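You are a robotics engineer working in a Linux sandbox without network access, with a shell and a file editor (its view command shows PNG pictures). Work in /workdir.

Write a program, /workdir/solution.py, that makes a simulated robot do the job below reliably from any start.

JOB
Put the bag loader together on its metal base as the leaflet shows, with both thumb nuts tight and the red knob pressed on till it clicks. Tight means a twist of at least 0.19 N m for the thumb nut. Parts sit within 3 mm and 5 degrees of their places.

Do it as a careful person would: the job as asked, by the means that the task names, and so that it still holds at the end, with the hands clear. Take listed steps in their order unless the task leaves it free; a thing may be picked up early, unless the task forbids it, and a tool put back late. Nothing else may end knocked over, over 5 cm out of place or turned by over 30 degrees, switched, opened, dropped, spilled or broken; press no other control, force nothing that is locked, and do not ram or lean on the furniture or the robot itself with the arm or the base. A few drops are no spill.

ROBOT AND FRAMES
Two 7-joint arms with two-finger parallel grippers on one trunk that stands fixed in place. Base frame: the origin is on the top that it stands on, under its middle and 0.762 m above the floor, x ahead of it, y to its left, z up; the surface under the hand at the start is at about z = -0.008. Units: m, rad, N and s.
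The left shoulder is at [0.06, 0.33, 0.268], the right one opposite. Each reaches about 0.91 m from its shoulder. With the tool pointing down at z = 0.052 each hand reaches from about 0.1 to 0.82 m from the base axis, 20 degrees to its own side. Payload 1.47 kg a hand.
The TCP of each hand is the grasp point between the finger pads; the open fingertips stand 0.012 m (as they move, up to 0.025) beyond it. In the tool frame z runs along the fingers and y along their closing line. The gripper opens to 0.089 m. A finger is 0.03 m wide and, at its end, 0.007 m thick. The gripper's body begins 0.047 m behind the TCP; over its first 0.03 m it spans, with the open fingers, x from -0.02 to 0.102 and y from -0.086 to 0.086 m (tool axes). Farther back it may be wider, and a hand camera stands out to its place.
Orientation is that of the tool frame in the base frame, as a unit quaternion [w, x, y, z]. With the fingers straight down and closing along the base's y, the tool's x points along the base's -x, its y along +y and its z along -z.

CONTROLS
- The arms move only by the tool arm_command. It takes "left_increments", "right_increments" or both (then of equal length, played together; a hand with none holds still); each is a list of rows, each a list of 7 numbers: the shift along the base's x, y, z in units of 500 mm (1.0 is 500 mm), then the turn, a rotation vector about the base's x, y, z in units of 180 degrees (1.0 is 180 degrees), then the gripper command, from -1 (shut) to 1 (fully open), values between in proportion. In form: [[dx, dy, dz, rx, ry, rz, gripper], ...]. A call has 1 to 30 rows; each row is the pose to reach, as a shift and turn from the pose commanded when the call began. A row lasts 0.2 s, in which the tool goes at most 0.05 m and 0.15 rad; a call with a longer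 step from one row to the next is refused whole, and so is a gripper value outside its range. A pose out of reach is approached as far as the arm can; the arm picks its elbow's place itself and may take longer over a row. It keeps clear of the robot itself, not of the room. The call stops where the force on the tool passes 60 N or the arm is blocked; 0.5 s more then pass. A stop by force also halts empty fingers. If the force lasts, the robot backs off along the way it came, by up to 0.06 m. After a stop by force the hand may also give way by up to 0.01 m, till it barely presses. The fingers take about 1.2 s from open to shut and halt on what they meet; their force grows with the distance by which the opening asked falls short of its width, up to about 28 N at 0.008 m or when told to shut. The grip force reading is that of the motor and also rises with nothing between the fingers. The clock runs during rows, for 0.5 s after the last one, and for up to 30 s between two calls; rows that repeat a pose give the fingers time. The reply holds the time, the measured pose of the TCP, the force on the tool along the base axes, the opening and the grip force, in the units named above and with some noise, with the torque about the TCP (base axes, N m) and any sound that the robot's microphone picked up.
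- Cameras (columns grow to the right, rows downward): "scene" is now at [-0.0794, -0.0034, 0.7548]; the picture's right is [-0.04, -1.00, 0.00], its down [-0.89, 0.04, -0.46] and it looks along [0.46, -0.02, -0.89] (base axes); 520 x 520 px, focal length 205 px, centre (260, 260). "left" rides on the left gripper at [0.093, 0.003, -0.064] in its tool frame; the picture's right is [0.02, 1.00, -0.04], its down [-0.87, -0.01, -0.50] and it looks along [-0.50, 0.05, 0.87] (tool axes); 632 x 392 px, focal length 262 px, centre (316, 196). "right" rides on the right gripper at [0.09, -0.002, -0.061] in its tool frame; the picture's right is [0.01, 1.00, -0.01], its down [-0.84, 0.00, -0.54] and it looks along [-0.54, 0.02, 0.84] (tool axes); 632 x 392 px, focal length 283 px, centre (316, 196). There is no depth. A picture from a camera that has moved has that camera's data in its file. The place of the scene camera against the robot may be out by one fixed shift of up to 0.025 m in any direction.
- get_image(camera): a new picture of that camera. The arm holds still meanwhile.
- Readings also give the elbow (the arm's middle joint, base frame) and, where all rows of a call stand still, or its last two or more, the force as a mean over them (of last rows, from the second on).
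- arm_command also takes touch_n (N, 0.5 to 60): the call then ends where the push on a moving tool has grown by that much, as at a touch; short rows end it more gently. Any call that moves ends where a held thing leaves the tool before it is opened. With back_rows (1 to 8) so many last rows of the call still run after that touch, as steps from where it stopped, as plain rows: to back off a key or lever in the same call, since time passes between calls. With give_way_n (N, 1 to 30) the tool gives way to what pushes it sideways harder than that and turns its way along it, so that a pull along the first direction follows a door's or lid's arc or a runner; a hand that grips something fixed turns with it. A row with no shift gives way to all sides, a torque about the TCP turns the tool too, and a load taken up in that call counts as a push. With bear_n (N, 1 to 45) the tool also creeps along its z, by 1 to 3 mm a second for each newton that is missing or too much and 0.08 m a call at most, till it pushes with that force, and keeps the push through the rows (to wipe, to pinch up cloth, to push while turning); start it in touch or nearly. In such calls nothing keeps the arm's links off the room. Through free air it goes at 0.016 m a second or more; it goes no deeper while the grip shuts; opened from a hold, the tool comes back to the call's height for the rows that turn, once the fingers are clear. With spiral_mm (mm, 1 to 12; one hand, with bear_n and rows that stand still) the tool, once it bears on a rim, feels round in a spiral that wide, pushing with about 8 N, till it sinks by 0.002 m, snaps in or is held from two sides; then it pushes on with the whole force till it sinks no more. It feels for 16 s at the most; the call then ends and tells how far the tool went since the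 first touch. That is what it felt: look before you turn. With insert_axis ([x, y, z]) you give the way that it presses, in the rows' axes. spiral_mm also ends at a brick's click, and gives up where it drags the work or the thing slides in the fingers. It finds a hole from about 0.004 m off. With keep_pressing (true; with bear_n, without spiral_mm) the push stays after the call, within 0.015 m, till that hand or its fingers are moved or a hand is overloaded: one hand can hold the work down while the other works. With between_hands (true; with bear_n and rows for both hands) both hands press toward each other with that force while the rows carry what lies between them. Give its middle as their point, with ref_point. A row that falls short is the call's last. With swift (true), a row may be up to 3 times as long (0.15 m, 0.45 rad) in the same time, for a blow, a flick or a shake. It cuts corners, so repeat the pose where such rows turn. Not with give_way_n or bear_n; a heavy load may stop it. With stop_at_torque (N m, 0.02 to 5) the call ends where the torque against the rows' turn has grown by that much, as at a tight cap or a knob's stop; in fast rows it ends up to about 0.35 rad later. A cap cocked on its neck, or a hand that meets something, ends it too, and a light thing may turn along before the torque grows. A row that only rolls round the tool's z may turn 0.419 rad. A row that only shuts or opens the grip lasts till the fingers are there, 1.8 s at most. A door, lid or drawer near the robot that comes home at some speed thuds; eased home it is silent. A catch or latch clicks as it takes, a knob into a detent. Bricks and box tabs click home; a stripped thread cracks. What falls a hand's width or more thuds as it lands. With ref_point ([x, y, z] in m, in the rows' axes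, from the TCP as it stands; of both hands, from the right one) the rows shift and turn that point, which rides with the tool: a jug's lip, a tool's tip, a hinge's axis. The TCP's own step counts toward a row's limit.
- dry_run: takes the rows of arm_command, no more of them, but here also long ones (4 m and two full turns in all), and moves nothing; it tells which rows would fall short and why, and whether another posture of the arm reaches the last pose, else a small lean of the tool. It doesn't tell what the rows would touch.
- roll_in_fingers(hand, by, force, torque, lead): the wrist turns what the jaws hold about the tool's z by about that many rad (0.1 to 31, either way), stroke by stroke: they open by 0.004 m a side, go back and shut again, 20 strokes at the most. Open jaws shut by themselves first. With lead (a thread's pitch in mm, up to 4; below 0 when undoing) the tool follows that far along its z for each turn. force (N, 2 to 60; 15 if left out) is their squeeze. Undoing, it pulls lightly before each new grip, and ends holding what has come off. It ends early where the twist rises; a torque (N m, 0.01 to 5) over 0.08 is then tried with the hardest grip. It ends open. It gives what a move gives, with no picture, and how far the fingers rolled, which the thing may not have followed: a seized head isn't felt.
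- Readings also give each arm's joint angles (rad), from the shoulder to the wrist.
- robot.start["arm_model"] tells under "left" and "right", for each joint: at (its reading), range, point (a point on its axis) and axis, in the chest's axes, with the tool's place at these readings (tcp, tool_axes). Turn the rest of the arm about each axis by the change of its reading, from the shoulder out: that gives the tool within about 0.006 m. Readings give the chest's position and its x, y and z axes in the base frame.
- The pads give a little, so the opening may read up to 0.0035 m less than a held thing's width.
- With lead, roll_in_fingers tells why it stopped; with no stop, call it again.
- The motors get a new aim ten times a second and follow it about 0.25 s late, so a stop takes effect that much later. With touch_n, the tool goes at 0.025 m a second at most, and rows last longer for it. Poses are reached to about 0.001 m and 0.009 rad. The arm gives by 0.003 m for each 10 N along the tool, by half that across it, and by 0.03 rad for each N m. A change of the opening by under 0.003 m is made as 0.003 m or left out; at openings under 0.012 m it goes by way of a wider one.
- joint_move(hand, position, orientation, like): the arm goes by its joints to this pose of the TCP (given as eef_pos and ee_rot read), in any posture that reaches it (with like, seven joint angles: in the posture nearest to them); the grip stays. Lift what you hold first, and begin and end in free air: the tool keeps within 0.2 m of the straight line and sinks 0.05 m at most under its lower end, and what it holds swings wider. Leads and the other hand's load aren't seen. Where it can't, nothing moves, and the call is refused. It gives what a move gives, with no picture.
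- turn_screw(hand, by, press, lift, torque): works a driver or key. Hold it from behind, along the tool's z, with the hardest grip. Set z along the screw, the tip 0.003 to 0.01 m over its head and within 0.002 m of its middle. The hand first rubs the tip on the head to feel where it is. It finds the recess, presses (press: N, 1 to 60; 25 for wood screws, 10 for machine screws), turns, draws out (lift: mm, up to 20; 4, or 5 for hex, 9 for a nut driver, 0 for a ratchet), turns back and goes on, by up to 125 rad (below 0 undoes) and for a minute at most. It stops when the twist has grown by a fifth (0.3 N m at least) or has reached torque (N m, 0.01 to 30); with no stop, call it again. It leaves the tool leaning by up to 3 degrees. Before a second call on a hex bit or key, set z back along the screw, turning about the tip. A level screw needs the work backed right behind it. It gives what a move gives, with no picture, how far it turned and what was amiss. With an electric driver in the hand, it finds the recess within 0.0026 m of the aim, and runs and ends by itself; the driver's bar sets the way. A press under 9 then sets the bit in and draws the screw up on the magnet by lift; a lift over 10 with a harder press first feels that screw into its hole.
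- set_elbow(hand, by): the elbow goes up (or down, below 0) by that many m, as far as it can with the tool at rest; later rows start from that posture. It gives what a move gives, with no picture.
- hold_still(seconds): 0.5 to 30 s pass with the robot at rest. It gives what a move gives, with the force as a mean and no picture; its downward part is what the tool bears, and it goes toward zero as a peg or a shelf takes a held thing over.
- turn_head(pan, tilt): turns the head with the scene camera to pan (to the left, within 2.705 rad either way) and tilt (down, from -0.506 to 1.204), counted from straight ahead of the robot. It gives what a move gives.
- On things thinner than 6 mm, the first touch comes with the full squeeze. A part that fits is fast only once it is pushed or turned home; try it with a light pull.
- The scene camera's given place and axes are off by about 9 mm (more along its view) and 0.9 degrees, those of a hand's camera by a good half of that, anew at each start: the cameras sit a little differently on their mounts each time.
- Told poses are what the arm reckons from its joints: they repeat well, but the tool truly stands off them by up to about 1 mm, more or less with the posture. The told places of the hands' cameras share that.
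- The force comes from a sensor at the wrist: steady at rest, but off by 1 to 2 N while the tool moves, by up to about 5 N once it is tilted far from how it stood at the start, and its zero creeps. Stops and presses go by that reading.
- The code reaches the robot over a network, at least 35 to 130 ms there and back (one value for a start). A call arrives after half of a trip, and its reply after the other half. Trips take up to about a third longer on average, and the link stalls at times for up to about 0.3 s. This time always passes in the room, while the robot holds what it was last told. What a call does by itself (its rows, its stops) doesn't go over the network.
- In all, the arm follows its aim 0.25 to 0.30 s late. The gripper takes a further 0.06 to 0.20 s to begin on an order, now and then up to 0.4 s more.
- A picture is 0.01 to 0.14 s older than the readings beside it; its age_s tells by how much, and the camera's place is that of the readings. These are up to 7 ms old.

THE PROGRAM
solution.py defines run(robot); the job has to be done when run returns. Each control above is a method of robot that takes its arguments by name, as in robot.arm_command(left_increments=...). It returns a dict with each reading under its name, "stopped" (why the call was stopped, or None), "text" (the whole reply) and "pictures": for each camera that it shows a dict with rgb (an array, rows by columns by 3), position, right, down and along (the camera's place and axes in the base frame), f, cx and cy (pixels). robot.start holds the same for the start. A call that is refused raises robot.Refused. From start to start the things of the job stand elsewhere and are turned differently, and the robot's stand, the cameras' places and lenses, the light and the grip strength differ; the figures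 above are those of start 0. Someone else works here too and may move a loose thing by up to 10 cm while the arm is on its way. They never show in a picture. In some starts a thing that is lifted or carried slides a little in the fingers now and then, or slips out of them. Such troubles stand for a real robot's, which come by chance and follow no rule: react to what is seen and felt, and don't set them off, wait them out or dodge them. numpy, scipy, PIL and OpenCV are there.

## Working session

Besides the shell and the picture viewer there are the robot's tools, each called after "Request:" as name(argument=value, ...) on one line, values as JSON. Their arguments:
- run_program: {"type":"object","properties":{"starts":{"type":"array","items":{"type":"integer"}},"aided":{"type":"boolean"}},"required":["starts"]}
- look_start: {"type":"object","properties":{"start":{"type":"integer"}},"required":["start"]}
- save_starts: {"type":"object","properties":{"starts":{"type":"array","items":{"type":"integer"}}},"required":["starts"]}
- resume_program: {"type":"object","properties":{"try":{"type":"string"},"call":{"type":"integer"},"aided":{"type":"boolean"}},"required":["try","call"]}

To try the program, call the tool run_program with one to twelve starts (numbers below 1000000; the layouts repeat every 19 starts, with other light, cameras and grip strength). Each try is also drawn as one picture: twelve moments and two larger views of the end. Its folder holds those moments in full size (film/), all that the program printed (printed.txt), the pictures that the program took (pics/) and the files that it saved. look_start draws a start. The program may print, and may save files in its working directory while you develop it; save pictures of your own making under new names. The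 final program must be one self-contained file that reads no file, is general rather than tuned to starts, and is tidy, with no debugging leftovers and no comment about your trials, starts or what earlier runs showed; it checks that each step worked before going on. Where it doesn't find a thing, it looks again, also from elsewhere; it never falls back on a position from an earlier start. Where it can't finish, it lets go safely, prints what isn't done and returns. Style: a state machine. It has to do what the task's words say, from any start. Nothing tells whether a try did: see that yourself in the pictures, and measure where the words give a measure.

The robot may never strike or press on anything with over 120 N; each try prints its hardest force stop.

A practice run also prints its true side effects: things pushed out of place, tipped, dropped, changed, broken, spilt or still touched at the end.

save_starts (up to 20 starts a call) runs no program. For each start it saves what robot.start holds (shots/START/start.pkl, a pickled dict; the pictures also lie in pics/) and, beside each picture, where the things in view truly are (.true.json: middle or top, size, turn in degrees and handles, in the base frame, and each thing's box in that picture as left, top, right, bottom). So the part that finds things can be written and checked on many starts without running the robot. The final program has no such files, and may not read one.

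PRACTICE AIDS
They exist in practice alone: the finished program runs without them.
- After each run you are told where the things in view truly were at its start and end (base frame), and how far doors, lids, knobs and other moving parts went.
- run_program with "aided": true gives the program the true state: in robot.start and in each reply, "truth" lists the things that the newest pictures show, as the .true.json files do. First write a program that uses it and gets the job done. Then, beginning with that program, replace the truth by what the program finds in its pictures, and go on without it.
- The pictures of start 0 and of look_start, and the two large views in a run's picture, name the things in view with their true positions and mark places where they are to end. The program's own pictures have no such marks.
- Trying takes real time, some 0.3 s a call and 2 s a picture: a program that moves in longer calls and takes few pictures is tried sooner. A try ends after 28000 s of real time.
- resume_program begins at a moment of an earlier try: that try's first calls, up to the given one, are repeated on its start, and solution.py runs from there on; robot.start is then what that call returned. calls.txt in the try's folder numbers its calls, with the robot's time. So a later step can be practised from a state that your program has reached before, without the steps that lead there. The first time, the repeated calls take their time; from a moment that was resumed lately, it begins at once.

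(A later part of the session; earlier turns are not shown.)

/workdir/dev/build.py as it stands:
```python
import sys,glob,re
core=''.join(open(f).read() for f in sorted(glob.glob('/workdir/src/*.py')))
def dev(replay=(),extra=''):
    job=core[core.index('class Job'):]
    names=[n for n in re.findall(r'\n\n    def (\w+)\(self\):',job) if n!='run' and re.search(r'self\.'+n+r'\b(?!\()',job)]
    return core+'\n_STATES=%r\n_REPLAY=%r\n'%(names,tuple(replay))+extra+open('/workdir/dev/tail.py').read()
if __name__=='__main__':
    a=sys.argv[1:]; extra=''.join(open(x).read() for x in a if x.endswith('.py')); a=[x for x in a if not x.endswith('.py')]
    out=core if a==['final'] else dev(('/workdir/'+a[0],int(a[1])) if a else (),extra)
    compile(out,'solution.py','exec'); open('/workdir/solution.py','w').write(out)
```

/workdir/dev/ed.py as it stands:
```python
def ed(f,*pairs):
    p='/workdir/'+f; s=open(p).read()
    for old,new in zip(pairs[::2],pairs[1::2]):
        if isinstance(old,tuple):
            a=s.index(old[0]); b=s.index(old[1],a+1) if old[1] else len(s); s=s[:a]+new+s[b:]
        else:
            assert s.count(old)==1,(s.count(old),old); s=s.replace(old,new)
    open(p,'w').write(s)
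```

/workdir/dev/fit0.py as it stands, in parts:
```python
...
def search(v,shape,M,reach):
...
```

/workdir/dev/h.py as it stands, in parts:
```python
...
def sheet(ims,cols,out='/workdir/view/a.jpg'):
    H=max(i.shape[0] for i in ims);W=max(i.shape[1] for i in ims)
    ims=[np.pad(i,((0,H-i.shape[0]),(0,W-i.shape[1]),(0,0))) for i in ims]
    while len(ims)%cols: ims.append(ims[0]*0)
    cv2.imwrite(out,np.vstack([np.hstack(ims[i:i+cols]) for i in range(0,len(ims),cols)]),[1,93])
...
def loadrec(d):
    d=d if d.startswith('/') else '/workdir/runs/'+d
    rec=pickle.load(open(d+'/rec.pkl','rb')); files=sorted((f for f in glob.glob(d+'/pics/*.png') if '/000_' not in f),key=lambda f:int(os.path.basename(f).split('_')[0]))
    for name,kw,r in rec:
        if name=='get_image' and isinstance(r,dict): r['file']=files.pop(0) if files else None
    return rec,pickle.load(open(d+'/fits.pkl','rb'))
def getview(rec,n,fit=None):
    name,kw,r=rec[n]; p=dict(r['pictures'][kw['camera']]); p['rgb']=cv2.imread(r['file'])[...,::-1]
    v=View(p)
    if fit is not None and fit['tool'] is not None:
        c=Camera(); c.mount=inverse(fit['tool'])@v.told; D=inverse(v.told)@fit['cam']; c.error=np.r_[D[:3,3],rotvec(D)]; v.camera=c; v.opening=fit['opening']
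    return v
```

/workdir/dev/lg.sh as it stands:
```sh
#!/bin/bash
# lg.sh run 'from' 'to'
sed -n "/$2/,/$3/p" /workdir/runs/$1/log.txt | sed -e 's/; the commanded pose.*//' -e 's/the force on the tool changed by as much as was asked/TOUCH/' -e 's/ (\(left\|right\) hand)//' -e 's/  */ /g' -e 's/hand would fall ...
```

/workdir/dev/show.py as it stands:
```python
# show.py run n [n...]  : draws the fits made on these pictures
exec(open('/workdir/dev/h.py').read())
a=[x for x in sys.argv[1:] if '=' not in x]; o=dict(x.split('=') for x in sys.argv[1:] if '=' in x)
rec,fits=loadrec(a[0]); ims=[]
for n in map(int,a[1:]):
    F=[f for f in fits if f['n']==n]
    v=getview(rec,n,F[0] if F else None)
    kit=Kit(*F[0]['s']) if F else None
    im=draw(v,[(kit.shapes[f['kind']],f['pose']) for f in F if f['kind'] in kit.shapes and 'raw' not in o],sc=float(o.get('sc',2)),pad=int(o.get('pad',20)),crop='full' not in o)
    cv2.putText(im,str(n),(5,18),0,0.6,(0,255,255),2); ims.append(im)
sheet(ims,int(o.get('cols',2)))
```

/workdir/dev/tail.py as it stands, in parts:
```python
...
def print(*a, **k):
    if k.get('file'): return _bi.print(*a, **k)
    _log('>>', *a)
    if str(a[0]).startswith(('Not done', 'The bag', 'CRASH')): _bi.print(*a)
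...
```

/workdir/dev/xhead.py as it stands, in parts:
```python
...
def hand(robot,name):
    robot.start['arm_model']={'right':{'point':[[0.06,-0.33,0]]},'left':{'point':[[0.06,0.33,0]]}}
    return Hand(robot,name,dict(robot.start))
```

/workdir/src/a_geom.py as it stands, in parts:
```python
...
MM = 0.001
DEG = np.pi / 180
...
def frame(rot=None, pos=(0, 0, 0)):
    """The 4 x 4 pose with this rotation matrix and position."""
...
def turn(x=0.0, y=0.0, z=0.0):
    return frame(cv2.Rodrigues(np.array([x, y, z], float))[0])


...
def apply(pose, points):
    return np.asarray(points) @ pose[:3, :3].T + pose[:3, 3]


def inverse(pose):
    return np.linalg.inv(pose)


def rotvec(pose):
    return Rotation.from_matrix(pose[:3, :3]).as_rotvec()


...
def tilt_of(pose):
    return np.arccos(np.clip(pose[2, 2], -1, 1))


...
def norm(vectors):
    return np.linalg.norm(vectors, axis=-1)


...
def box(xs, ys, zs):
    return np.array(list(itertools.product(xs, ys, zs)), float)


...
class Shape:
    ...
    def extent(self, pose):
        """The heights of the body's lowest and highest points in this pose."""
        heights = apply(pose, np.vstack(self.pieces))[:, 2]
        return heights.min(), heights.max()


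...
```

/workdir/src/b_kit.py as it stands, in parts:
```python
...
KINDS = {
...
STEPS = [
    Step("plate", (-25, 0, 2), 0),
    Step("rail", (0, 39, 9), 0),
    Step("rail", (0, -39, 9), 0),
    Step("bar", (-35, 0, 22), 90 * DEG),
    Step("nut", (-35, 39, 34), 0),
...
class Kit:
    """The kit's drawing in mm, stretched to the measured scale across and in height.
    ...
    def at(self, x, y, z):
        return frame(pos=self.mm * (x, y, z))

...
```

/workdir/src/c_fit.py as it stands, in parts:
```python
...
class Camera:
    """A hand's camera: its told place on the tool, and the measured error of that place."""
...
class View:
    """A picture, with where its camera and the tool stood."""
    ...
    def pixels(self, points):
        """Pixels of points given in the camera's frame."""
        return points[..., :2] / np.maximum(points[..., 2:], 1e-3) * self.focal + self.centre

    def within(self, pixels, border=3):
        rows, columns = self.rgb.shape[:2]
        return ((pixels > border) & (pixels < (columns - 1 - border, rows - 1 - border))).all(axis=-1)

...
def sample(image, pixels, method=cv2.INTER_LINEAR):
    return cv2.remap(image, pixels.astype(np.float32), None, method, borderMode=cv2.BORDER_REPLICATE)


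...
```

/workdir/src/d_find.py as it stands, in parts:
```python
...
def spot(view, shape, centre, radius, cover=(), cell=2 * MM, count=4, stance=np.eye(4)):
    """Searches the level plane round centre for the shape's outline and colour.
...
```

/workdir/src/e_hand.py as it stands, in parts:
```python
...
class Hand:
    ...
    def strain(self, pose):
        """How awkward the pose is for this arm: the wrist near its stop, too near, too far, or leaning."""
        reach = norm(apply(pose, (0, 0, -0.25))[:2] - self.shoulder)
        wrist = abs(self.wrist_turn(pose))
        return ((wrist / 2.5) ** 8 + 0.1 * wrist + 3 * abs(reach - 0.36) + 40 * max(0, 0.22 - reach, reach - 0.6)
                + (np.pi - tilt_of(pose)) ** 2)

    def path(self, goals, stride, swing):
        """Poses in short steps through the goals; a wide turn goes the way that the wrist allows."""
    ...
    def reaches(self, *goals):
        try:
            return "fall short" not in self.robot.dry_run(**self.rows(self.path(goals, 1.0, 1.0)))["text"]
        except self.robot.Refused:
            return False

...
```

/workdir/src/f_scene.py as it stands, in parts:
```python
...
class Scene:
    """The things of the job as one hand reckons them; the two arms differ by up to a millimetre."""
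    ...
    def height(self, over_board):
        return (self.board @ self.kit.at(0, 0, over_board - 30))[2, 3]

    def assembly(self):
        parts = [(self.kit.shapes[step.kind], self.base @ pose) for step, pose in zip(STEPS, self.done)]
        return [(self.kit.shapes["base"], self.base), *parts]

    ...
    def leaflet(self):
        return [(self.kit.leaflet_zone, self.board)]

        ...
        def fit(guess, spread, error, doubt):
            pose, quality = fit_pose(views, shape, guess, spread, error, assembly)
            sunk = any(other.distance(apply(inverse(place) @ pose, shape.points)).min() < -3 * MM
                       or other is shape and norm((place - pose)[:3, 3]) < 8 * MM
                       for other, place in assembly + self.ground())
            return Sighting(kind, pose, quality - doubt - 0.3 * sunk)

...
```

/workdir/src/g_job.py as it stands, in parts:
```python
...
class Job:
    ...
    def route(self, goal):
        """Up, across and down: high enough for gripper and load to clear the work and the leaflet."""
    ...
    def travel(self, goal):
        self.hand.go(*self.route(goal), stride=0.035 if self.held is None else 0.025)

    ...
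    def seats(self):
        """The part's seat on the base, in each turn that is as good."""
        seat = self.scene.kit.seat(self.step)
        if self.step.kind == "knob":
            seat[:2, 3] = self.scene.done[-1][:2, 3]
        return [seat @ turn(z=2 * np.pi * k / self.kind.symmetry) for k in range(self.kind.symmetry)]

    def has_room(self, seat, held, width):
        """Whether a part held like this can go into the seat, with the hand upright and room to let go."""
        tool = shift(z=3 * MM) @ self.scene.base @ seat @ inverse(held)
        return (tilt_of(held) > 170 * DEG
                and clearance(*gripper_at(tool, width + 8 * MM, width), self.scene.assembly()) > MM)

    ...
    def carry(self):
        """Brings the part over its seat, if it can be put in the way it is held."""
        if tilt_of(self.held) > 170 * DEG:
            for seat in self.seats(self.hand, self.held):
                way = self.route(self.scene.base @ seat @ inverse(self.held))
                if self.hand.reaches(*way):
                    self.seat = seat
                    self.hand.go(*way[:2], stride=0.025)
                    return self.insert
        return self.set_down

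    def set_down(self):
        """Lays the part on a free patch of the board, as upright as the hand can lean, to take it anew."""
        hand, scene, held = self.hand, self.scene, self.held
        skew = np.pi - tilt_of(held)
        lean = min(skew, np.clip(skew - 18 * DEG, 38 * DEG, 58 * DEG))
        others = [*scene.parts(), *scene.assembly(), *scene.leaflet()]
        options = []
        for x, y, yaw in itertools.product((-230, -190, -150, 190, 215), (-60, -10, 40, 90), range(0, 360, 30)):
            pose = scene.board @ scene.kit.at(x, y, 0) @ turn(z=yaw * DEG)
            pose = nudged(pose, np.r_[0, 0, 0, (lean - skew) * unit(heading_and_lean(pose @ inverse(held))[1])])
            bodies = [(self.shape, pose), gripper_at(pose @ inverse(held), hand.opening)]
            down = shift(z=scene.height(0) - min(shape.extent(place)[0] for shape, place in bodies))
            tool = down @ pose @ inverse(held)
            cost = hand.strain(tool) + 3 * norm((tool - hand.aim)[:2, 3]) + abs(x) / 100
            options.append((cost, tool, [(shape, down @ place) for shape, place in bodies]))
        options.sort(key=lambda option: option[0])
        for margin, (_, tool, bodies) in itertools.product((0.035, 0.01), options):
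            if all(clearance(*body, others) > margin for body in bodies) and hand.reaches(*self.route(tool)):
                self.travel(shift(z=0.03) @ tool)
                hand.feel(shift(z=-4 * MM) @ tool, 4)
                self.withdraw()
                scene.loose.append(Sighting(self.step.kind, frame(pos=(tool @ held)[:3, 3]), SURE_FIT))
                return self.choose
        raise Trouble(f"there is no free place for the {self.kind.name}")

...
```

```bash
cd /workdir && python3 - <<'EOF'
exec(open('/workdir/dev/ed.py').read())
ed('src/g_job.py',("        if tilt_of(self.held) > 170 * DEG:\n            for seat","    def set_down"),'''        hand, held = self.hand, self.held
        tools = [(self.scene.base @ seat @ inverse(held), seat) for seat in self.seats()]
        for tool, seat in sorted(tools, key=lambda option: hand.strain(option[0])):
            if self.has_room(seat, held, hand.opening) and hand.reaches(*self.route(tool)):
                self.seat = seat
                self.travel(self.route(tool)[1])
                return self.insert
        return self.set_down

''')
EOF
python3 dev/build.py; for r in 013_start0 013_start2; do grep -B1 'see plate' runs/$r/log.txt | grep -v '^--' | paste - - | cut -c1-150 | head -8; done; grep -A4 '== survey' runs/013_start0/log.txt | grep img | head -4;  grep -A4 '== survey' runs/013_start2/log.txt | grep img | head -4
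```

```text
26 img left	   see plate q0.47 [ -3.6 -24.6   1.9] yaw 19.5 tilt 0.0
82 img right	   see plate q0.75 [405.3 -48.   13.4] yaw -110.8 tilt 0.0
93 img left	   see plate q0.80 [404.2 -47.3  13.8] yaw -110.7 tilt 0.0
103 img right	   see plate q0.77 [406.8 -48.3  13.5] yaw -110.9 tilt 0.1; q0.49 [-50.3  73.4  13.3] yaw -91.9 tilt 0.0; q0.42 [ 42.4 -10.   48.4] yaw 
158 img right	   see plate q0.41 [ 192.2 -208.7    1.8] yaw -92.1 tilt 0.0
170 img left	   see plate q0.40 [ 74.8 267.8  13.6] yaw 2.3 tilt 0.0
195 img left	   see plate q0.48 [ -3.6 -24.3   2.1] yaw 19.8 tilt 0.0
220 img right	   see plate q0.45 [201.2 101.9   1.8] yaw 94.8 tilt 0.0; q0.43 [419.7 -49.4  13.3] yaw -96.0 tilt 0.0
49 img right	   see plate q0.46 [ 125.6 -325.8   22.7] yaw 90.4 tilt 0.0; q0.41 [-43.1 -24.7  -0.1] yaw 179.7 tilt 0.0
101 img left	   see plate q0.65 [461.1  75.6  23. ] yaw -116.3 tilt 0.0; q0.40 [559.9 305.7   9.7] yaw -32.9 tilt 0.0
108 img left	   see plate q0.59 [461.3  76.9  23.2] yaw -116.5 tilt 0.0
26 img left
50 img right
75 img left
79 img right
25 img left
49 img right
97 img left
101 img left
```

```bash
cd /workdir && python3 dev/show.py 013_start0 26 50 sc=1.2 full=1 && cp view/a.jpg view/b.jpg && python3 dev/show.py 013_start2 25 49 sc=1.2 full=1 && python3 -c "
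import cv2,numpy as np
cv2.imwrite('view/a.jpg',np.vstack([cv2.imread('view/b.jpg'),cv2.imread('view/a.jpg')]))"; dev/lg.sh 013_start0 '^82 ' '^93 ' | grep -v 'dry'
```

```text
82 img right
 see plate q0.75 [405.3 -48. 13.4] yaw -110.8 tilt 0.0
 see rail q0.80 [379. 195.7 8.5] yaw 1.0 tilt 0.0
 see bar q0.77 [ 260.3 -160.9 11.6] yaw 146.9 tilt 0.0
 see nut q0.60 [ 406.4 -214.1 7.6] yaw -1.8 tilt 0.0; q0.45 [ 320.3 -316. -1. ] yaw -6.7 tilt 0.0; q0.44 [ 290. -180.7 7.6] yaw -2.1 tilt 0.0
 see pusher q0.76 [ 364.6 -156.4 5.8] yaw 162.2 tilt 0.0
 see knob q0.66 [207.6 30. 12.4] yaw -2.3 tilt 0.0
== choose 0 cpu 34
== inspect 0 cpu 34
85 t140 r n23 d[ 97.9 33.9 -120.6] p [394.9 -66.4 127.8] F [-0.1, 0.2, 0.0] w88.9 g0 q7 0.4 
86 t141 r n3 d[ 4.7 1.6 -5.7] p [399.1 -64.5 122.4] F [0.2, 0.1, 0.0] w88.9 g0 q7 0.5 
87 img right
88 t144 r n11 d[ 0. 0. -0.] p [398.8 -64.3 122.2] F [0.3, -0.1, -0.2] w88.9 g0 q7 -0.5 
89 img right
 see bar q0.81 [ 261.5 -159.6 11.4] yaw 146.6 tilt 0.0
 see nut q0.46 [ 291.7 -178.4 7.5] yaw 0.1 tilt 0.0
 see pusher q0.77 [ 364.6 -155.9 5.8] yaw 162.4 tilt 0.0
== choose 0 cpu 37
== survey 0 cpu 37
90 t150 r n16 d[-119.2 -406.1 137.8] p [ 279.3 -471.3 260.2] F [-0.2, 0.1, -0.3] w88.9 g0 q7 -0.7 
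92 t156 l n23 d[ 20.7 -449.1 -11.2] p [300. 20.2 248.3] F [-0.1, -0.1, -0.2] w88.9 g0 q7 -2.4 
93 img left
```

View /workdir/view/a.jpg

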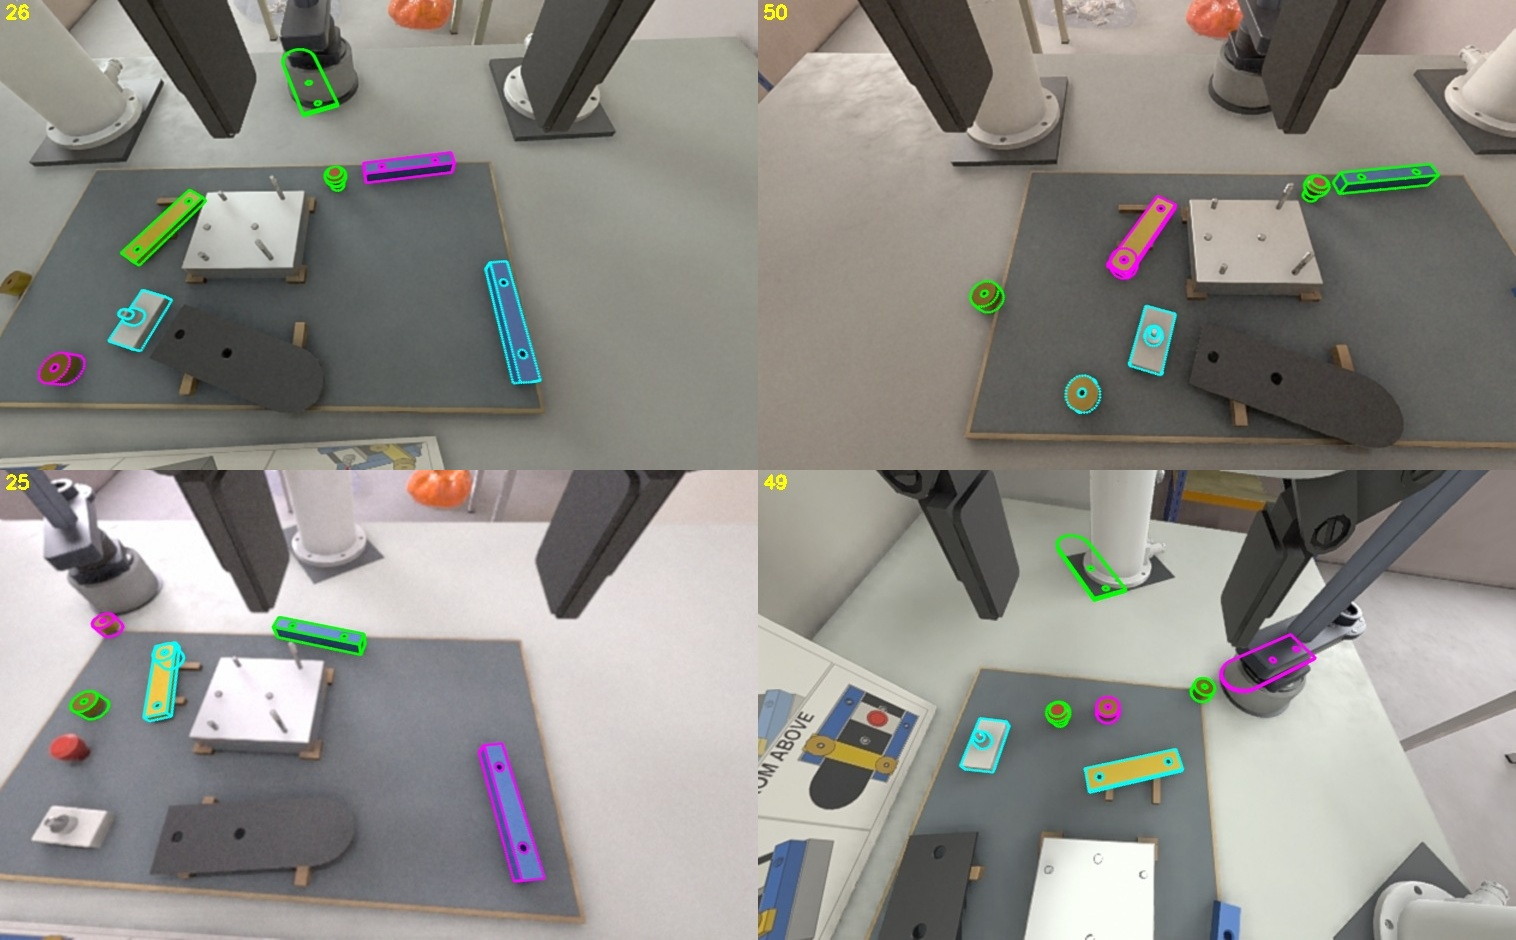

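```bash
cd /workdir && cat >> dev/h.py <<'EOF'
import re
NAME={k:v.name for k,v in KINDS.items()}; NAME['knob']='pusher knob'
def episodes(d):
    """yields (state, step, views, truth, scene) for survey and inspect states of a recorded aided run"""
    rec,fits=loadrec(d); L=open('/workdir/runs/'+d+'/log.txt').read().split('\n'); cams={}
    for f in fits:
        if f['tool'] is not None: cams[rec[f['n']][1]['camera']]=f
    cal=[l for l in L if l.startswith('   CAL')]; tz=[l for l in L if l.startswith('>> TOUCH')]
    if len(tz)<2: return
    boards={}
    for h,c,t in zip(('left','right'),cal,tz):
        m=re.search(r'\] \[(.*?)\] yaw (\S+)',c); p=np.array(m[1].split(),float); p[2]=float(t.split()[4]); boards[h]=frame(pos=p*MM)@turn(z=float(m[2])*DEG)
    kit=Kit(*fits[-1]['s']); st=None; ns=[]
    for l in L+['== x 0']:
        if l.startswith('=='):
            if ns and st[0] in('survey','inspect'):
                h=rec[ns[0]][1]['camera']; sc=Scene(); sc.kit=kit; sc.board=boards[h]; sc.done=[kit.seat(s) for s in STEPS[:st[1]]]
                yield st[0],st[1],ns,(lambda ns=ns,h=h:[getview(rec,n,cams[h]) for n in ns]),rec[ns[-1]][2].get('truth',[]),sc
            st=(l.split()[1],int(l.split()[2])); ns=[]
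        elif re.match(r'\d+ img (l|r)',l): ns.append(int(l.split()[0]))
EOF
cat > dev/b1.py <<'EOF'
exec(open('/workdir/dev/h.py').read())
kind=sys.argv[1]; out=[]
for d in sorted(sum((glob.glob('/workdir/runs/'+p+'*') for p in sys.argv[2:]),[])):
    d=os.path.basename(d); row=[]; k=0
    for state,step,ns,get,T,sc in episodes(d):
        if kind not in [s.kind for s in STEPS[step:]]: continue
        t=[t for t in T if t['name']==NAME[kind]]
        if not t: continue
        v=get()[-1]; c=np.array(t[0]['centre']); sh=sc.kit.shapes[kind]
        if not v.within(v.pixels(apply(inverse(v.pose),c)),25): continue
        k+=1
        if k>10: break
        cen,rad=(apply(v.tool,(-0.08,0,0)),.33) if state=='survey' else (v.tool[:3,3],.14)
        if abs(cen-c)[:2].max()>rad-.03: continue
        M=spot(v,sh,np.r_[cen[:2],sc.height(KINDS[kind].rests[0])-sh.extent(np.eye(4))[0]],rad,sc.assembly()+sc.leaflet()+getattr(sc,'robot',[]),count=5)
        hit=[i for i,m in enumerate(M) if norm(m[1][:2,3]-c[:2])<.012]
        row.append('%s%d:%s'%(state[0],ns[-1],'#%d %.2f'%(hit[0],M[hit[0]][0]) if hit else 'MISS')+'/%.2f'%max(m[0] for i,m in enumerate(M) if i not in hit))
    print(d,' '.join(row))
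EOF
python3 dev/b1.py plate 013
```

```text
013_start0 s26:MISS/0.40 s50:MISS/0.35 s75:MISS/0.35 s79:MISS/0.49 s82:MISS/0.40 i89:MISS/0.40 s93:MISS/0.50 i100:MISS/0.40 s103:MISS/0.45 i109:MISS/0.41
013_start1 s47:MISS/0.31 i53:#0 0.41/0.20
013_start2 s25:MISS/0.41 s97:MISS/0.33 s101:MISS/0.33 i108:MISS/0.43
013_start3 s26:#0 0.52/0.41 s50:MISS/0.45 i56:#0 0.42/0.18
013_start4 s26:#0 0.46/0.34 s50:MISS/0.34 i56:#0 0.33/0.21
013_start5 s27:#0 0.53/0.38 s51:MISS/0.43 i57:MISS/0.57
```

```bash
cd /workdir && cat > dev/t11.py <<'EOF'
exec(open('/workdir/dev/h.py').read())
ims=[]
for d,n in (('013_start0',26),('013_start0',89),('013_start2',25),('013_start2',108),('013_start1',47),('013_start5',57)):
    for state,step,ns,get,T,sc in episodes(d):
        if ns[-1]!=n: continue
        v=get()[-1]; c=np.array([t for t in T if t['name']=='nose plate'][0]['centre'])
        ticks=np.arange(-.12,.12,.002); g=np.stack(np.broadcast_arrays(ticks[None],ticks[:,None],0.),-1)+c
        top=sample(v.rgb,v.pixels(apply(inverse(v.pose),g))); L=np.log(top+25)
        dx,dy=(cv2.Sobel(L,-1,*o)/8 for o in((1,0),(0,1))); m=np.sqrt((dx**2+dy**2).sum(2))
        ch=cv2.GaussianBlur(L[...,0]-L[...,1],(0,0),1); ch-=np.median(ch)
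        col=np.vstack([top[...,::-1],np.dstack([m*2550]*3),np.dstack([128+ch*2000]*3)]).clip(0,255).astype(np.uint8)
        ims.append(cv2.resize(col,None,fx=2,fy=2))
sheet(ims,6)
EOF
python3 dev/t11.py
```

```text
(no output)
```

View /workdir/view/a.jpg

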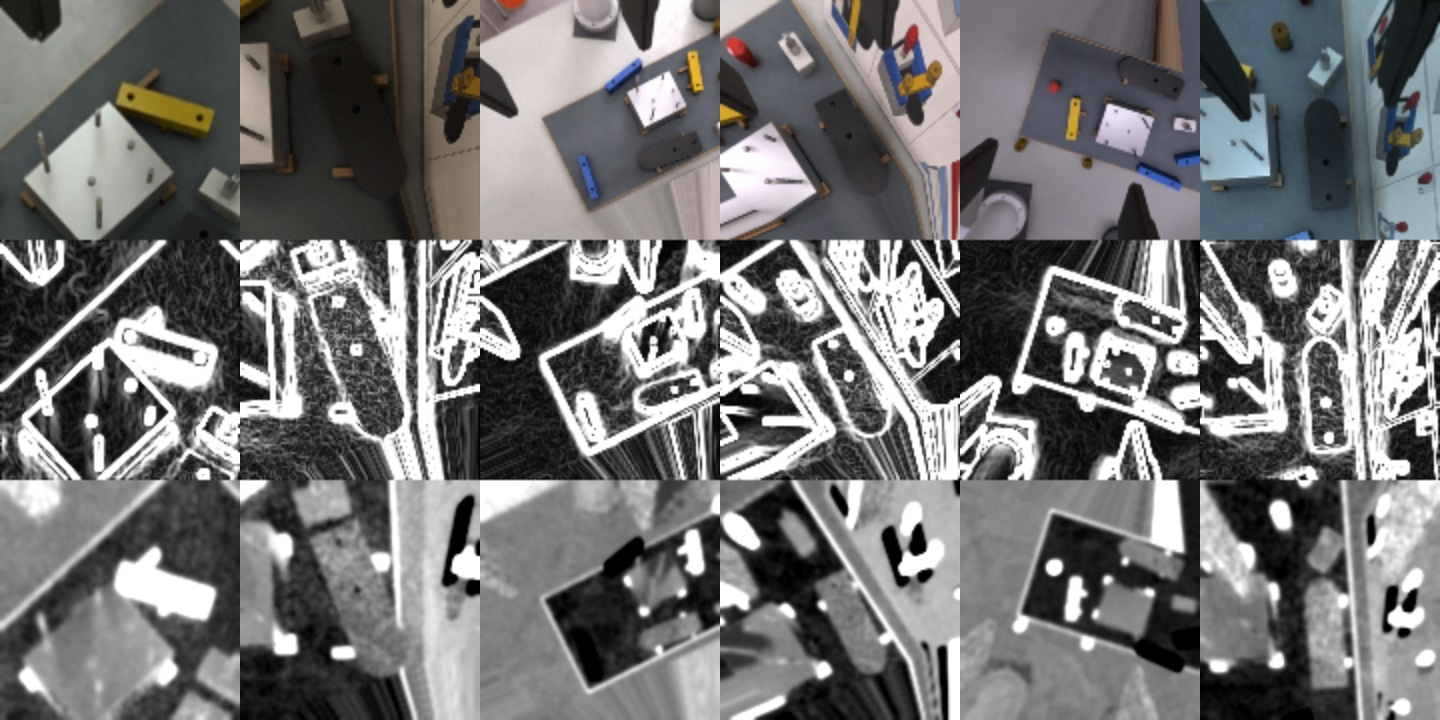

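```bash
cd /workdir && python3 - <<'EOF'
exec(open('/workdir/dev/ed.py').read())
ed('dev/h.py',"c=Camera(); c.mount=inverse(fit['tool'])@v.told; D=inverse(v.told)@fit['cam']; c.error=np.r_[D[:3,3],rotvec(D)]; v.camera=c; v.opening=fit['opening']",
"""t=View(dict(rec[fit['n']][2]['pictures'][kw['camera']],rgb=np.zeros((4,4,3)))).told
        c=Camera(); c.mount=inverse(fit['tool'])@t; D=inverse(t)@fit['cam']; c.error=np.r_[D[:3,3],rotvec(D)]; v.camera=c
        v.opening=next(r[2][kw['camera']+'_gripper_width'] for r in rec[n::-1] if isinstance(r[2],dict) and 'time' in r[2] and r[0]!='dry_run')""")
ed('dev/t11.py',"        ims.append(cv2.resize","""        P=frame(pos=c)@turn(z=[t for t in T if t['name']=='nose plate'][0]['yaw']*DEG); at=lambda pts:np.median(sample(v.rgb,v.pixels(apply(inverse(v.pose),pts))[None])[0],0)
        for a in (at(apply(P,box(np.linspace(-.06,.06,9),(-.015,.015),[0]))),at(apply(sc.board,box(np.linspace(-.15,.15,19),(.075,.085),[-.03]))),at(apply(sc.board,box(np.linspace(-.05,.05,9),(.0,.02),[0])))): print(a.round(0),np.log([a[0]/a[1],a[2]/a[1]]),end=' | ')
        print()
        ims.append(cv2.resize""")
EOF
python3 dev/t11.py; python3 dev/b1.py plate 013
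```

```text
[36. 36. 34.] [-0.02 -0.06] | [49. 52. 51.] [-0.06 -0.03] | [174. 177. 170.] [-0.02 -0.04] | 
[25. 23. 20.] [ 0.1  -0.14] | [45. 45. 42.] [-0.01 -0.08] | [173. 160. 148.] [ 0.08 -0.08] | 
[61. 59. 61.] [0.04 0.04] | [83. 85. 91.] [-0.01  0.07] | [253. 244. 253.] [0.04 0.03] | 
[48. 46. 47.] [0.04 0.02] | [83. 83. 89.] [-0.    0.07] | [240. 229. 243.] [0.05 0.06] | 
[53. 49. 56.] [0.07 0.13] | [74. 76. 88.] [-0.02  0.15] | [214. 204. 229.] [0.05 0.12] | 
[32. 40. 45.] [-0.21  0.11] | [63. 82. 96.] [-0.27  0.15] | [146. 174. 190.] [-0.18  0.09] | 
013_start0 s26:MISS/0.40 s50:MISS/0.37 s82:#0 0.48/0.30 i89:MISS/0.40 s93:#0 0.52/0.30 i100:MISS/0.40 s103:#0 0.46/0.40 i109:MISS/0.42 s195:MISS/0.40
013_start1 s47:#0 0.54/0.40 i53:#0 0.56/0.19
013_start2 s25:MISS/0.41 s101:#0 0.61/0.31 i108:#0 0.45/0.25
013_start3 s26:#0 0.52/0.41 s50:#0 0.50/0.45 i56:#0 0.49/0.26
013_start4 s26:#0 0.46/0.34 s50:#0 0.42/0.37 i56:#0 0.54/0.23
013_start5 s27:#0 0.53/0.38 s51:#0 0.51/0.43 i57:#0 0.63/0.23
```

View /workdir/view/a.jpg

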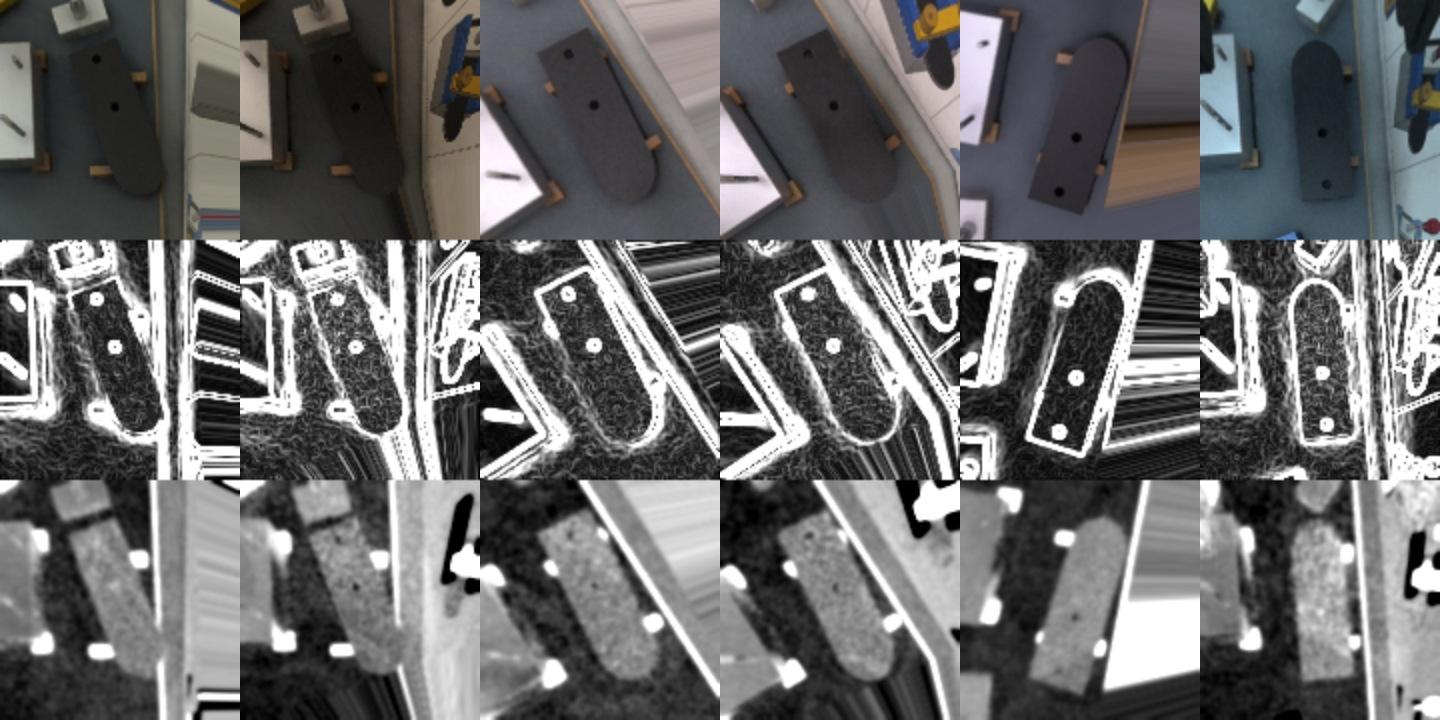

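```bash
cd /workdir && ls && wc -l src/*.py dev/*.py && cat src/a_geom.py src/b_kit.py
```

```text
dev
pics
runs
shots
solution.py
src
start0
view
   160 src/a_geom.py
   112 src/b_kit.py
   190 src/c_fit.py
   123 src/d_find.py
   148 src/e_hand.py
    97 src/f_scene.py
   482 src/g_job.py
    12 dev/aim.py
    18 dev/b1.py
    48 dev/ba.py
    10 dev/build.py
     8 dev/ed.py
   227 dev/f_job_proto.py
    86 dev/fit0.py
   132 dev/geom_old.py
    63 dev/h.py
    40 dev/lib0.py
    13 dev/mont.py
    11 dev/show.py
    19 dev/sum.py
     8 dev/t1.py
    16 dev/t10.py
    16 dev/t11.py
    17 dev/t2.py
    17 dev/t3.py
    23 dev/t4.py
    26 dev/t5.py
    31 dev/t6.py
    21 dev/t7.py
    23 dev/t8.py
    11 dev/t9.py
   107 dev/tail.py
    15 dev/tile.py
     9 dev/xhead.py
  2339 total
import collections
import copy
import functools
import itertools

import cv2
import numpy as np
from scipy.spatial import ConvexHull
from scipy.spatial.transform import Rotation

MM = 0.001
DEG = np.pi / 180
UP = np.array([0.0, 0.0, 1.0])


# ---------------------------------------------------------------- frames

def frame(rot=None, pos=(0, 0, 0)):
    """The 4 x 4 pose with this rotation matrix and position."""
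    pose = np.eye(4)
    if rot is not None:
        pose[:3, :3] = rot
    pose[:3, 3] = pos
    return pose


def shift(x=0.0, y=0.0, z=0.0):
    return frame(pos=(x, y, z))


def turn(x=0.0, y=0.0, z=0.0):
    return frame(cv2.Rodrigues(np.array([x, y, z], float))[0])


def nudge(six):
    """The pose made of a shift and a rotation vector."""
    pose = turn(*six[3:6])
    pose[:3, 3] = six[:3]
    return pose


def nudged(pose, six):
    """The pose shifted along, and turned about, the outer frame's axes at its own origin."""
    return frame(turn(*six[3:6])[:3, :3] @ pose[:3, :3], pose[:3, 3] + six[:3])


def apply(pose, points):
    return np.asarray(points) @ pose[:3, :3].T + pose[:3, 3]


def inverse(pose):
    return np.linalg.inv(pose)


def rotvec(pose):
    return Rotation.from_matrix(pose[:3, :3]).as_rotvec()


def yaw_of(pose):
    return np.arctan2(pose[1, 0], pose[0, 0])


def tilt_of(pose):
    return np.arccos(np.clip(pose[2, 2], -1, 1))


def wrap(angle):
    return (angle + np.pi) % (2 * np.pi) - np.pi


def norm(vectors):
    return np.linalg.norm(vectors, axis=-1)


def unit(vectors):
    return vectors / np.maximum(norm(vectors), 1e-12)[..., None]


# ---------------------------------------------------------------- shapes

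def box(xs, ys, zs):
    return np.array(list(itertools.product(xs, ys, zs)), float)


def ring(radius, z, x=0.0, y=0.0, sides=24):
    angles = np.arange(sides) * 2 * np.pi / sides
    return np.c_[x + radius * np.cos(angles), y + radius * np.sin(angles), np.full(sides, z)]


def lathe(profile, x=0.0, y=0.0, sides=24):
    return np.vstack([ring(radius, z, x, y, sides) for radius, z in profile])


def rim(radius, z, x=0.0, sides=12):
    """The edges round a hole in the upper face (z over 0) or the lower one."""
    corners = ring(radius, z, x, sides=sides)
    normal = np.sign(z) * UP
    return [(a, b, normal, normal) for a, b in zip(corners, np.roll(corners, 1, axis=0))]


class Shape:
    """A rigid body made of convex pieces, with sample points along its edges.

    pieces are clouds of corners; lines are further edges (start, end, normals of both faces);
    bevel is the radius to which the edges are rounded.
    """

    def __init__(self, pieces, lines=(), colour=None, bevel=0.0, spacing=2 * MM):
        self.pieces = [np.asarray(piece) for piece in pieces]
        self.colour = colour
        self.bevel = bevel
        self.planes = []
        edges = [(*line, True) for line in lines]
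        for corners in self.pieces:
            hull = ConvexHull(corners)
            self.planes.append(np.unique(hull.equations.round(6), axis=0))
            for i, neighbours in enumerate(hull.neighbors):
                for k, j in enumerate(neighbours):
                    first, second = hull.equations[i, :3], hull.equations[j, :3]
                    if j > i and first @ second < 0.9999:
                        a, b = corners[np.delete(hull.simplices[i], k)]
                        edges.append((a, b, first, second, first @ second < 0.8))
        samples = []
        for a, b, first, second, sharp in edges:
            count = max(1, round(norm(b - a) / spacing))
            samples += [(a + (b - a) * (k + 0.5) / count, unit(b - a), first, second, sharp)
                        for k in range(count)]
        self.points, self.tangents, self.first, self.second, self.sharp = map(np.array, zip(*samples))

    def hides(self, eye, points):
        """Which of the points (own frame) are hidden from the eye by this body."""
        hidden = np.zeros(len(points), bool)
        rays = eye - points
        for planes in self.planes:
            outside = points @ planes[:, :3].T + planes[:, 3] + 0.05 * MM
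            rate = rays @ planes[:, :3].T
            cut = -outside / np.where(abs(rate) < 1e-12, 1e-12, rate)
            enter = np.where(rate < 0, cut, 0).max(axis=1).clip(0)
            leave = np.where(rate >= 0, cut, 1).min(axis=1).clip(None, 1)
            hidden |= enter < leave
        return hidden

    def distance(self, points):
        """A lower bound on each point's distance from the body; below zero inside it."""
        return np.min([(points @ p[:, :3].T + p[:, 3]).max(axis=1) for p in self.planes], axis=0)

    def extent(self, pose):
        """The heights of the body's lowest and highest points in this pose."""
        heights = apply(pose, np.vstack(self.pieces))[:, 2]
        return heights.min(), heights.max()


def clearance(shape, pose, others):
    """About how far the shape in this pose stays from the others, a list of (shape, pose)."""
    gaps = [1.0]
    for other, place in others:
        to_other = inverse(place) @ pose
        gaps += [other.distance(apply(to_other, shape.points)).min(),
                 shape.distance(apply(inverse(to_other), other.points[::3])).min()]
    return min(gaps)


# ---------------------------------------------------------------- the kit and the gripper

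# bite: how far the pads reach below the middle; grips: how far off its middle to hold it, the best first;
# symmetry: how many turns about z leave it the same; entry: the lift at which it is clear of what locates it;
# proud: how high it rests before it is fastened;
# rests: heights over the board at which it may lie; falls: turns about x and y by which it may lie toppled.
# Lengths are mm of the drawing, angles degrees.
Kind = collections.namedtuple("Kind", "name bite grips symmetry entry proud rests falls")
KINDS = {
    "plate": Kind("nose plate", 1.6, (17, 24, 0), 1, 3, 0, (12, 0, -9), []),
    "rail": Kind("guide rail", 1.5, (0, 12, 30), 2, 38, 0, (0, -9), [(90, 0)]),
    "bar": Kind("bridge bar", 4, (0, 8, 25), 2, 20, 0, (8, 0, -9), [(90, 0)]),
    "nut": Kind("thumb nut", 2, (0, 7), 12, 12, 6, (0, -9), [(90, 0)]),
    "pusher": Kind("pusher block", 3, (0, 7), 2, 14, 0, (0, -9), [(90, 0), (0, 90), (149, 0), (0, 141)]),
    "knob": Kind("red knob", 2, (0, 7), 12, 11, 1, (0, -9), [(73, 0), (90, 0), (180, 0)]),
}

# The leaflet's steps in their order: the part, its middle on the base (mm of the drawing) and its turn.
Step = collections.namedtuple("Step", "kind seat yaw")
STEPS = [
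    Step("plate", (-25, 0, 2), 0),
    Step("rail", (0, 39, 9), 0),
    Step("rail", (0, -39, 9), 0),
    Step("bar", (-35, 0, 22), 90 * DEG),
    Step("nut", (-35, 39, 34), 0),
    Step("nut", (-35, -39, 34), 0),
    Step("pusher", (28, 0, 10), 90 * DEG),
    Step("knob", (28, 0, 39), 0),
]


class Kit:
    """The kit's drawing in mm, stretched to the measured scale across and in height.

    A part's origin is the middle of its body, x runs along it and the jaws close along its y.
    The base's origin is the middle of its top; its studs stand on the side of negative x.
    """

    def __init__(self, across=0.95, height=0.95):
        self.across, self.height = across, height
        self.mm = np.array([across, across, height]) * MM
        arc = np.linspace(90, 270, 21) * DEG
        outline = [*zip(35 * np.cos(arc) - 50, 28 * np.sin(arc)), (85, -28), (85, 28)]
        posts = [lathe([(2.9, 0), (2.9, top - 1.3), (1.8, top)], x, y, 16)
                 for x, top in ((-35, 38), (35, 13.5)) for y in (-39, 39)]
        stem = [lathe([(8, 6), (8, 16)]), lathe([(3.9, 16), (3.9, 25.5), (2.5, 27)], sides=16)]
        head = lathe([(8, -5), (13, 3), (13, 9), (9, 13)], sides=32)
        nut = apply(turn(z=15 * DEG), lathe([(14, -8), (14, 8)], sides=12))
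        board = [box((-300, 260), (-120, 180), (-39, -30)), box((-67, 67), (-57, 57), (-30, -22)),
                 *[box((x - 5, x + 5), (102, 168), (-30, -18)) for x in (-70, 30)],
                 *[box((100, 140), (y - 4, y + 4), (-30, -22)) for y in (-55, -5)]]
        table = box((-900, 900), (-900, 900), (-80, -39))
        behind = [(x, y, z) for x in (-330, 290) for y, z in ((192, -39), (360, 230), (420, 230), (420, -39))]
        self.board = Shape([piece * self.mm for piece in (*board, table)], spacing=30 * MM)
        self.leaflet_zone = Shape([behind * self.mm], spacing=50 * MM)
        self.shapes = {
            "base": self.shape([box((-60, 60), (-50, 50), (-30, 0)), *posts], [], "white", 1.0),
            "plate": self.shape([[(x, y, z) for x, y in outline for z in (-2, 2)]],
                                [(4.8, 1.2, 15), (4.8, 1.2, 70)], "black"),
            "rail": self.shape([box((-58, 58), (-9, 9), (-9, 9))], [(3.9, 8, -35), (3.9, 8, 35)], "blue"),
            "bar": self.shape([box((-52, 52), (-12, 12), (-4, 4))], [(3.9, 3, -39), (3.9, 3, 39)], "yellow"),
            "nut": self.shape([nut], [(3.3, 8, 0)], "yellow"),
            "pusher": self.shape([box((-28, 28), (-15, 15), (-6, 6)), *stem], [], "white", 1.0),
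            "knob": self.shape([head, lathe([(8, -13), (8, -5)])], [], "red"),
        }

    def shape(self, pieces, holes, colour, bevel=0.0):
        lines = [(a * self.mm, b * self.mm, *normals) for radius, z, x in holes for side in (1, -1)
                 for a, b, *normals in rim(radius, side * z, x)]
        return Shape([np.asarray(piece) * self.mm for piece in pieces], lines, colour, bevel * MM)

    def at(self, x, y, z):
        return frame(pos=self.mm * (x, y, z))

    def seat(self, step):
        return self.at(*step.seat) @ turn(z=step.yaw)


FULL_OPENING = 88.9 * MM


def pad_end(opening):
    """How far the pads end beyond the TCP; the fingers swing on links of 55 mm."""
    return np.sqrt(0.055 ** 2 - (opening / 2 - 9 * MM) ** 2) - 31.1 * MM


def fingertips(opening):
    return pad_end(opening) + 1.4 * MM


@functools.lru_cache(maxsize=None)
def finger_cover(opening_mm):
    """A slightly oversized pair of fingers: what they hide from the hand's camera."""
    inner, tip = opening_mm / 2 - 1, pad_end(opening_mm * MM) / MM + 2
    finger = np.vstack([box((-17.5, 17.5), (inner, inner + 9), (tip - 60, tip)),
                        box((-8, 8), (inner, inner + 19), (tip - 60, tip - 5)),
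                        box((-17, 17), (inner, inner + 38), (tip - 70, tip - 42))])
    return Shape([finger * (1, side, 1) * MM for side in (1, -1)], spacing=1.0)


@functools.lru_cache(maxsize=None)
def gripper_shape(opening_mm):
    """Fingers, knuckles, body and camera in the tool frame, with the pads ending at z = 0."""
    inner, back = opening_mm / 2, pad_end(opening_mm * MM) / MM
    finger = np.vstack([box((-16, 16), (inner, inner + 6.5), (-40, 1.4)),
                        box((-6, 6), [inner + 15], [-8]), box((-16, 16), [inner + 34], (-68, -52))])
    body = [box((-20, 20), (-inner - 42, inner + 42), (-back - 100, -back - 50)),
            lathe([(40, -back - 77), (55, -back - 150), (55, -back - 300)], sides=8),
            box((0, 116), (-26, 26), (-back - 115, -back - 46))]
    return Shape([piece * MM for piece in (finger, finger * (1, -1, 1), *body)], spacing=10 * MM)
```

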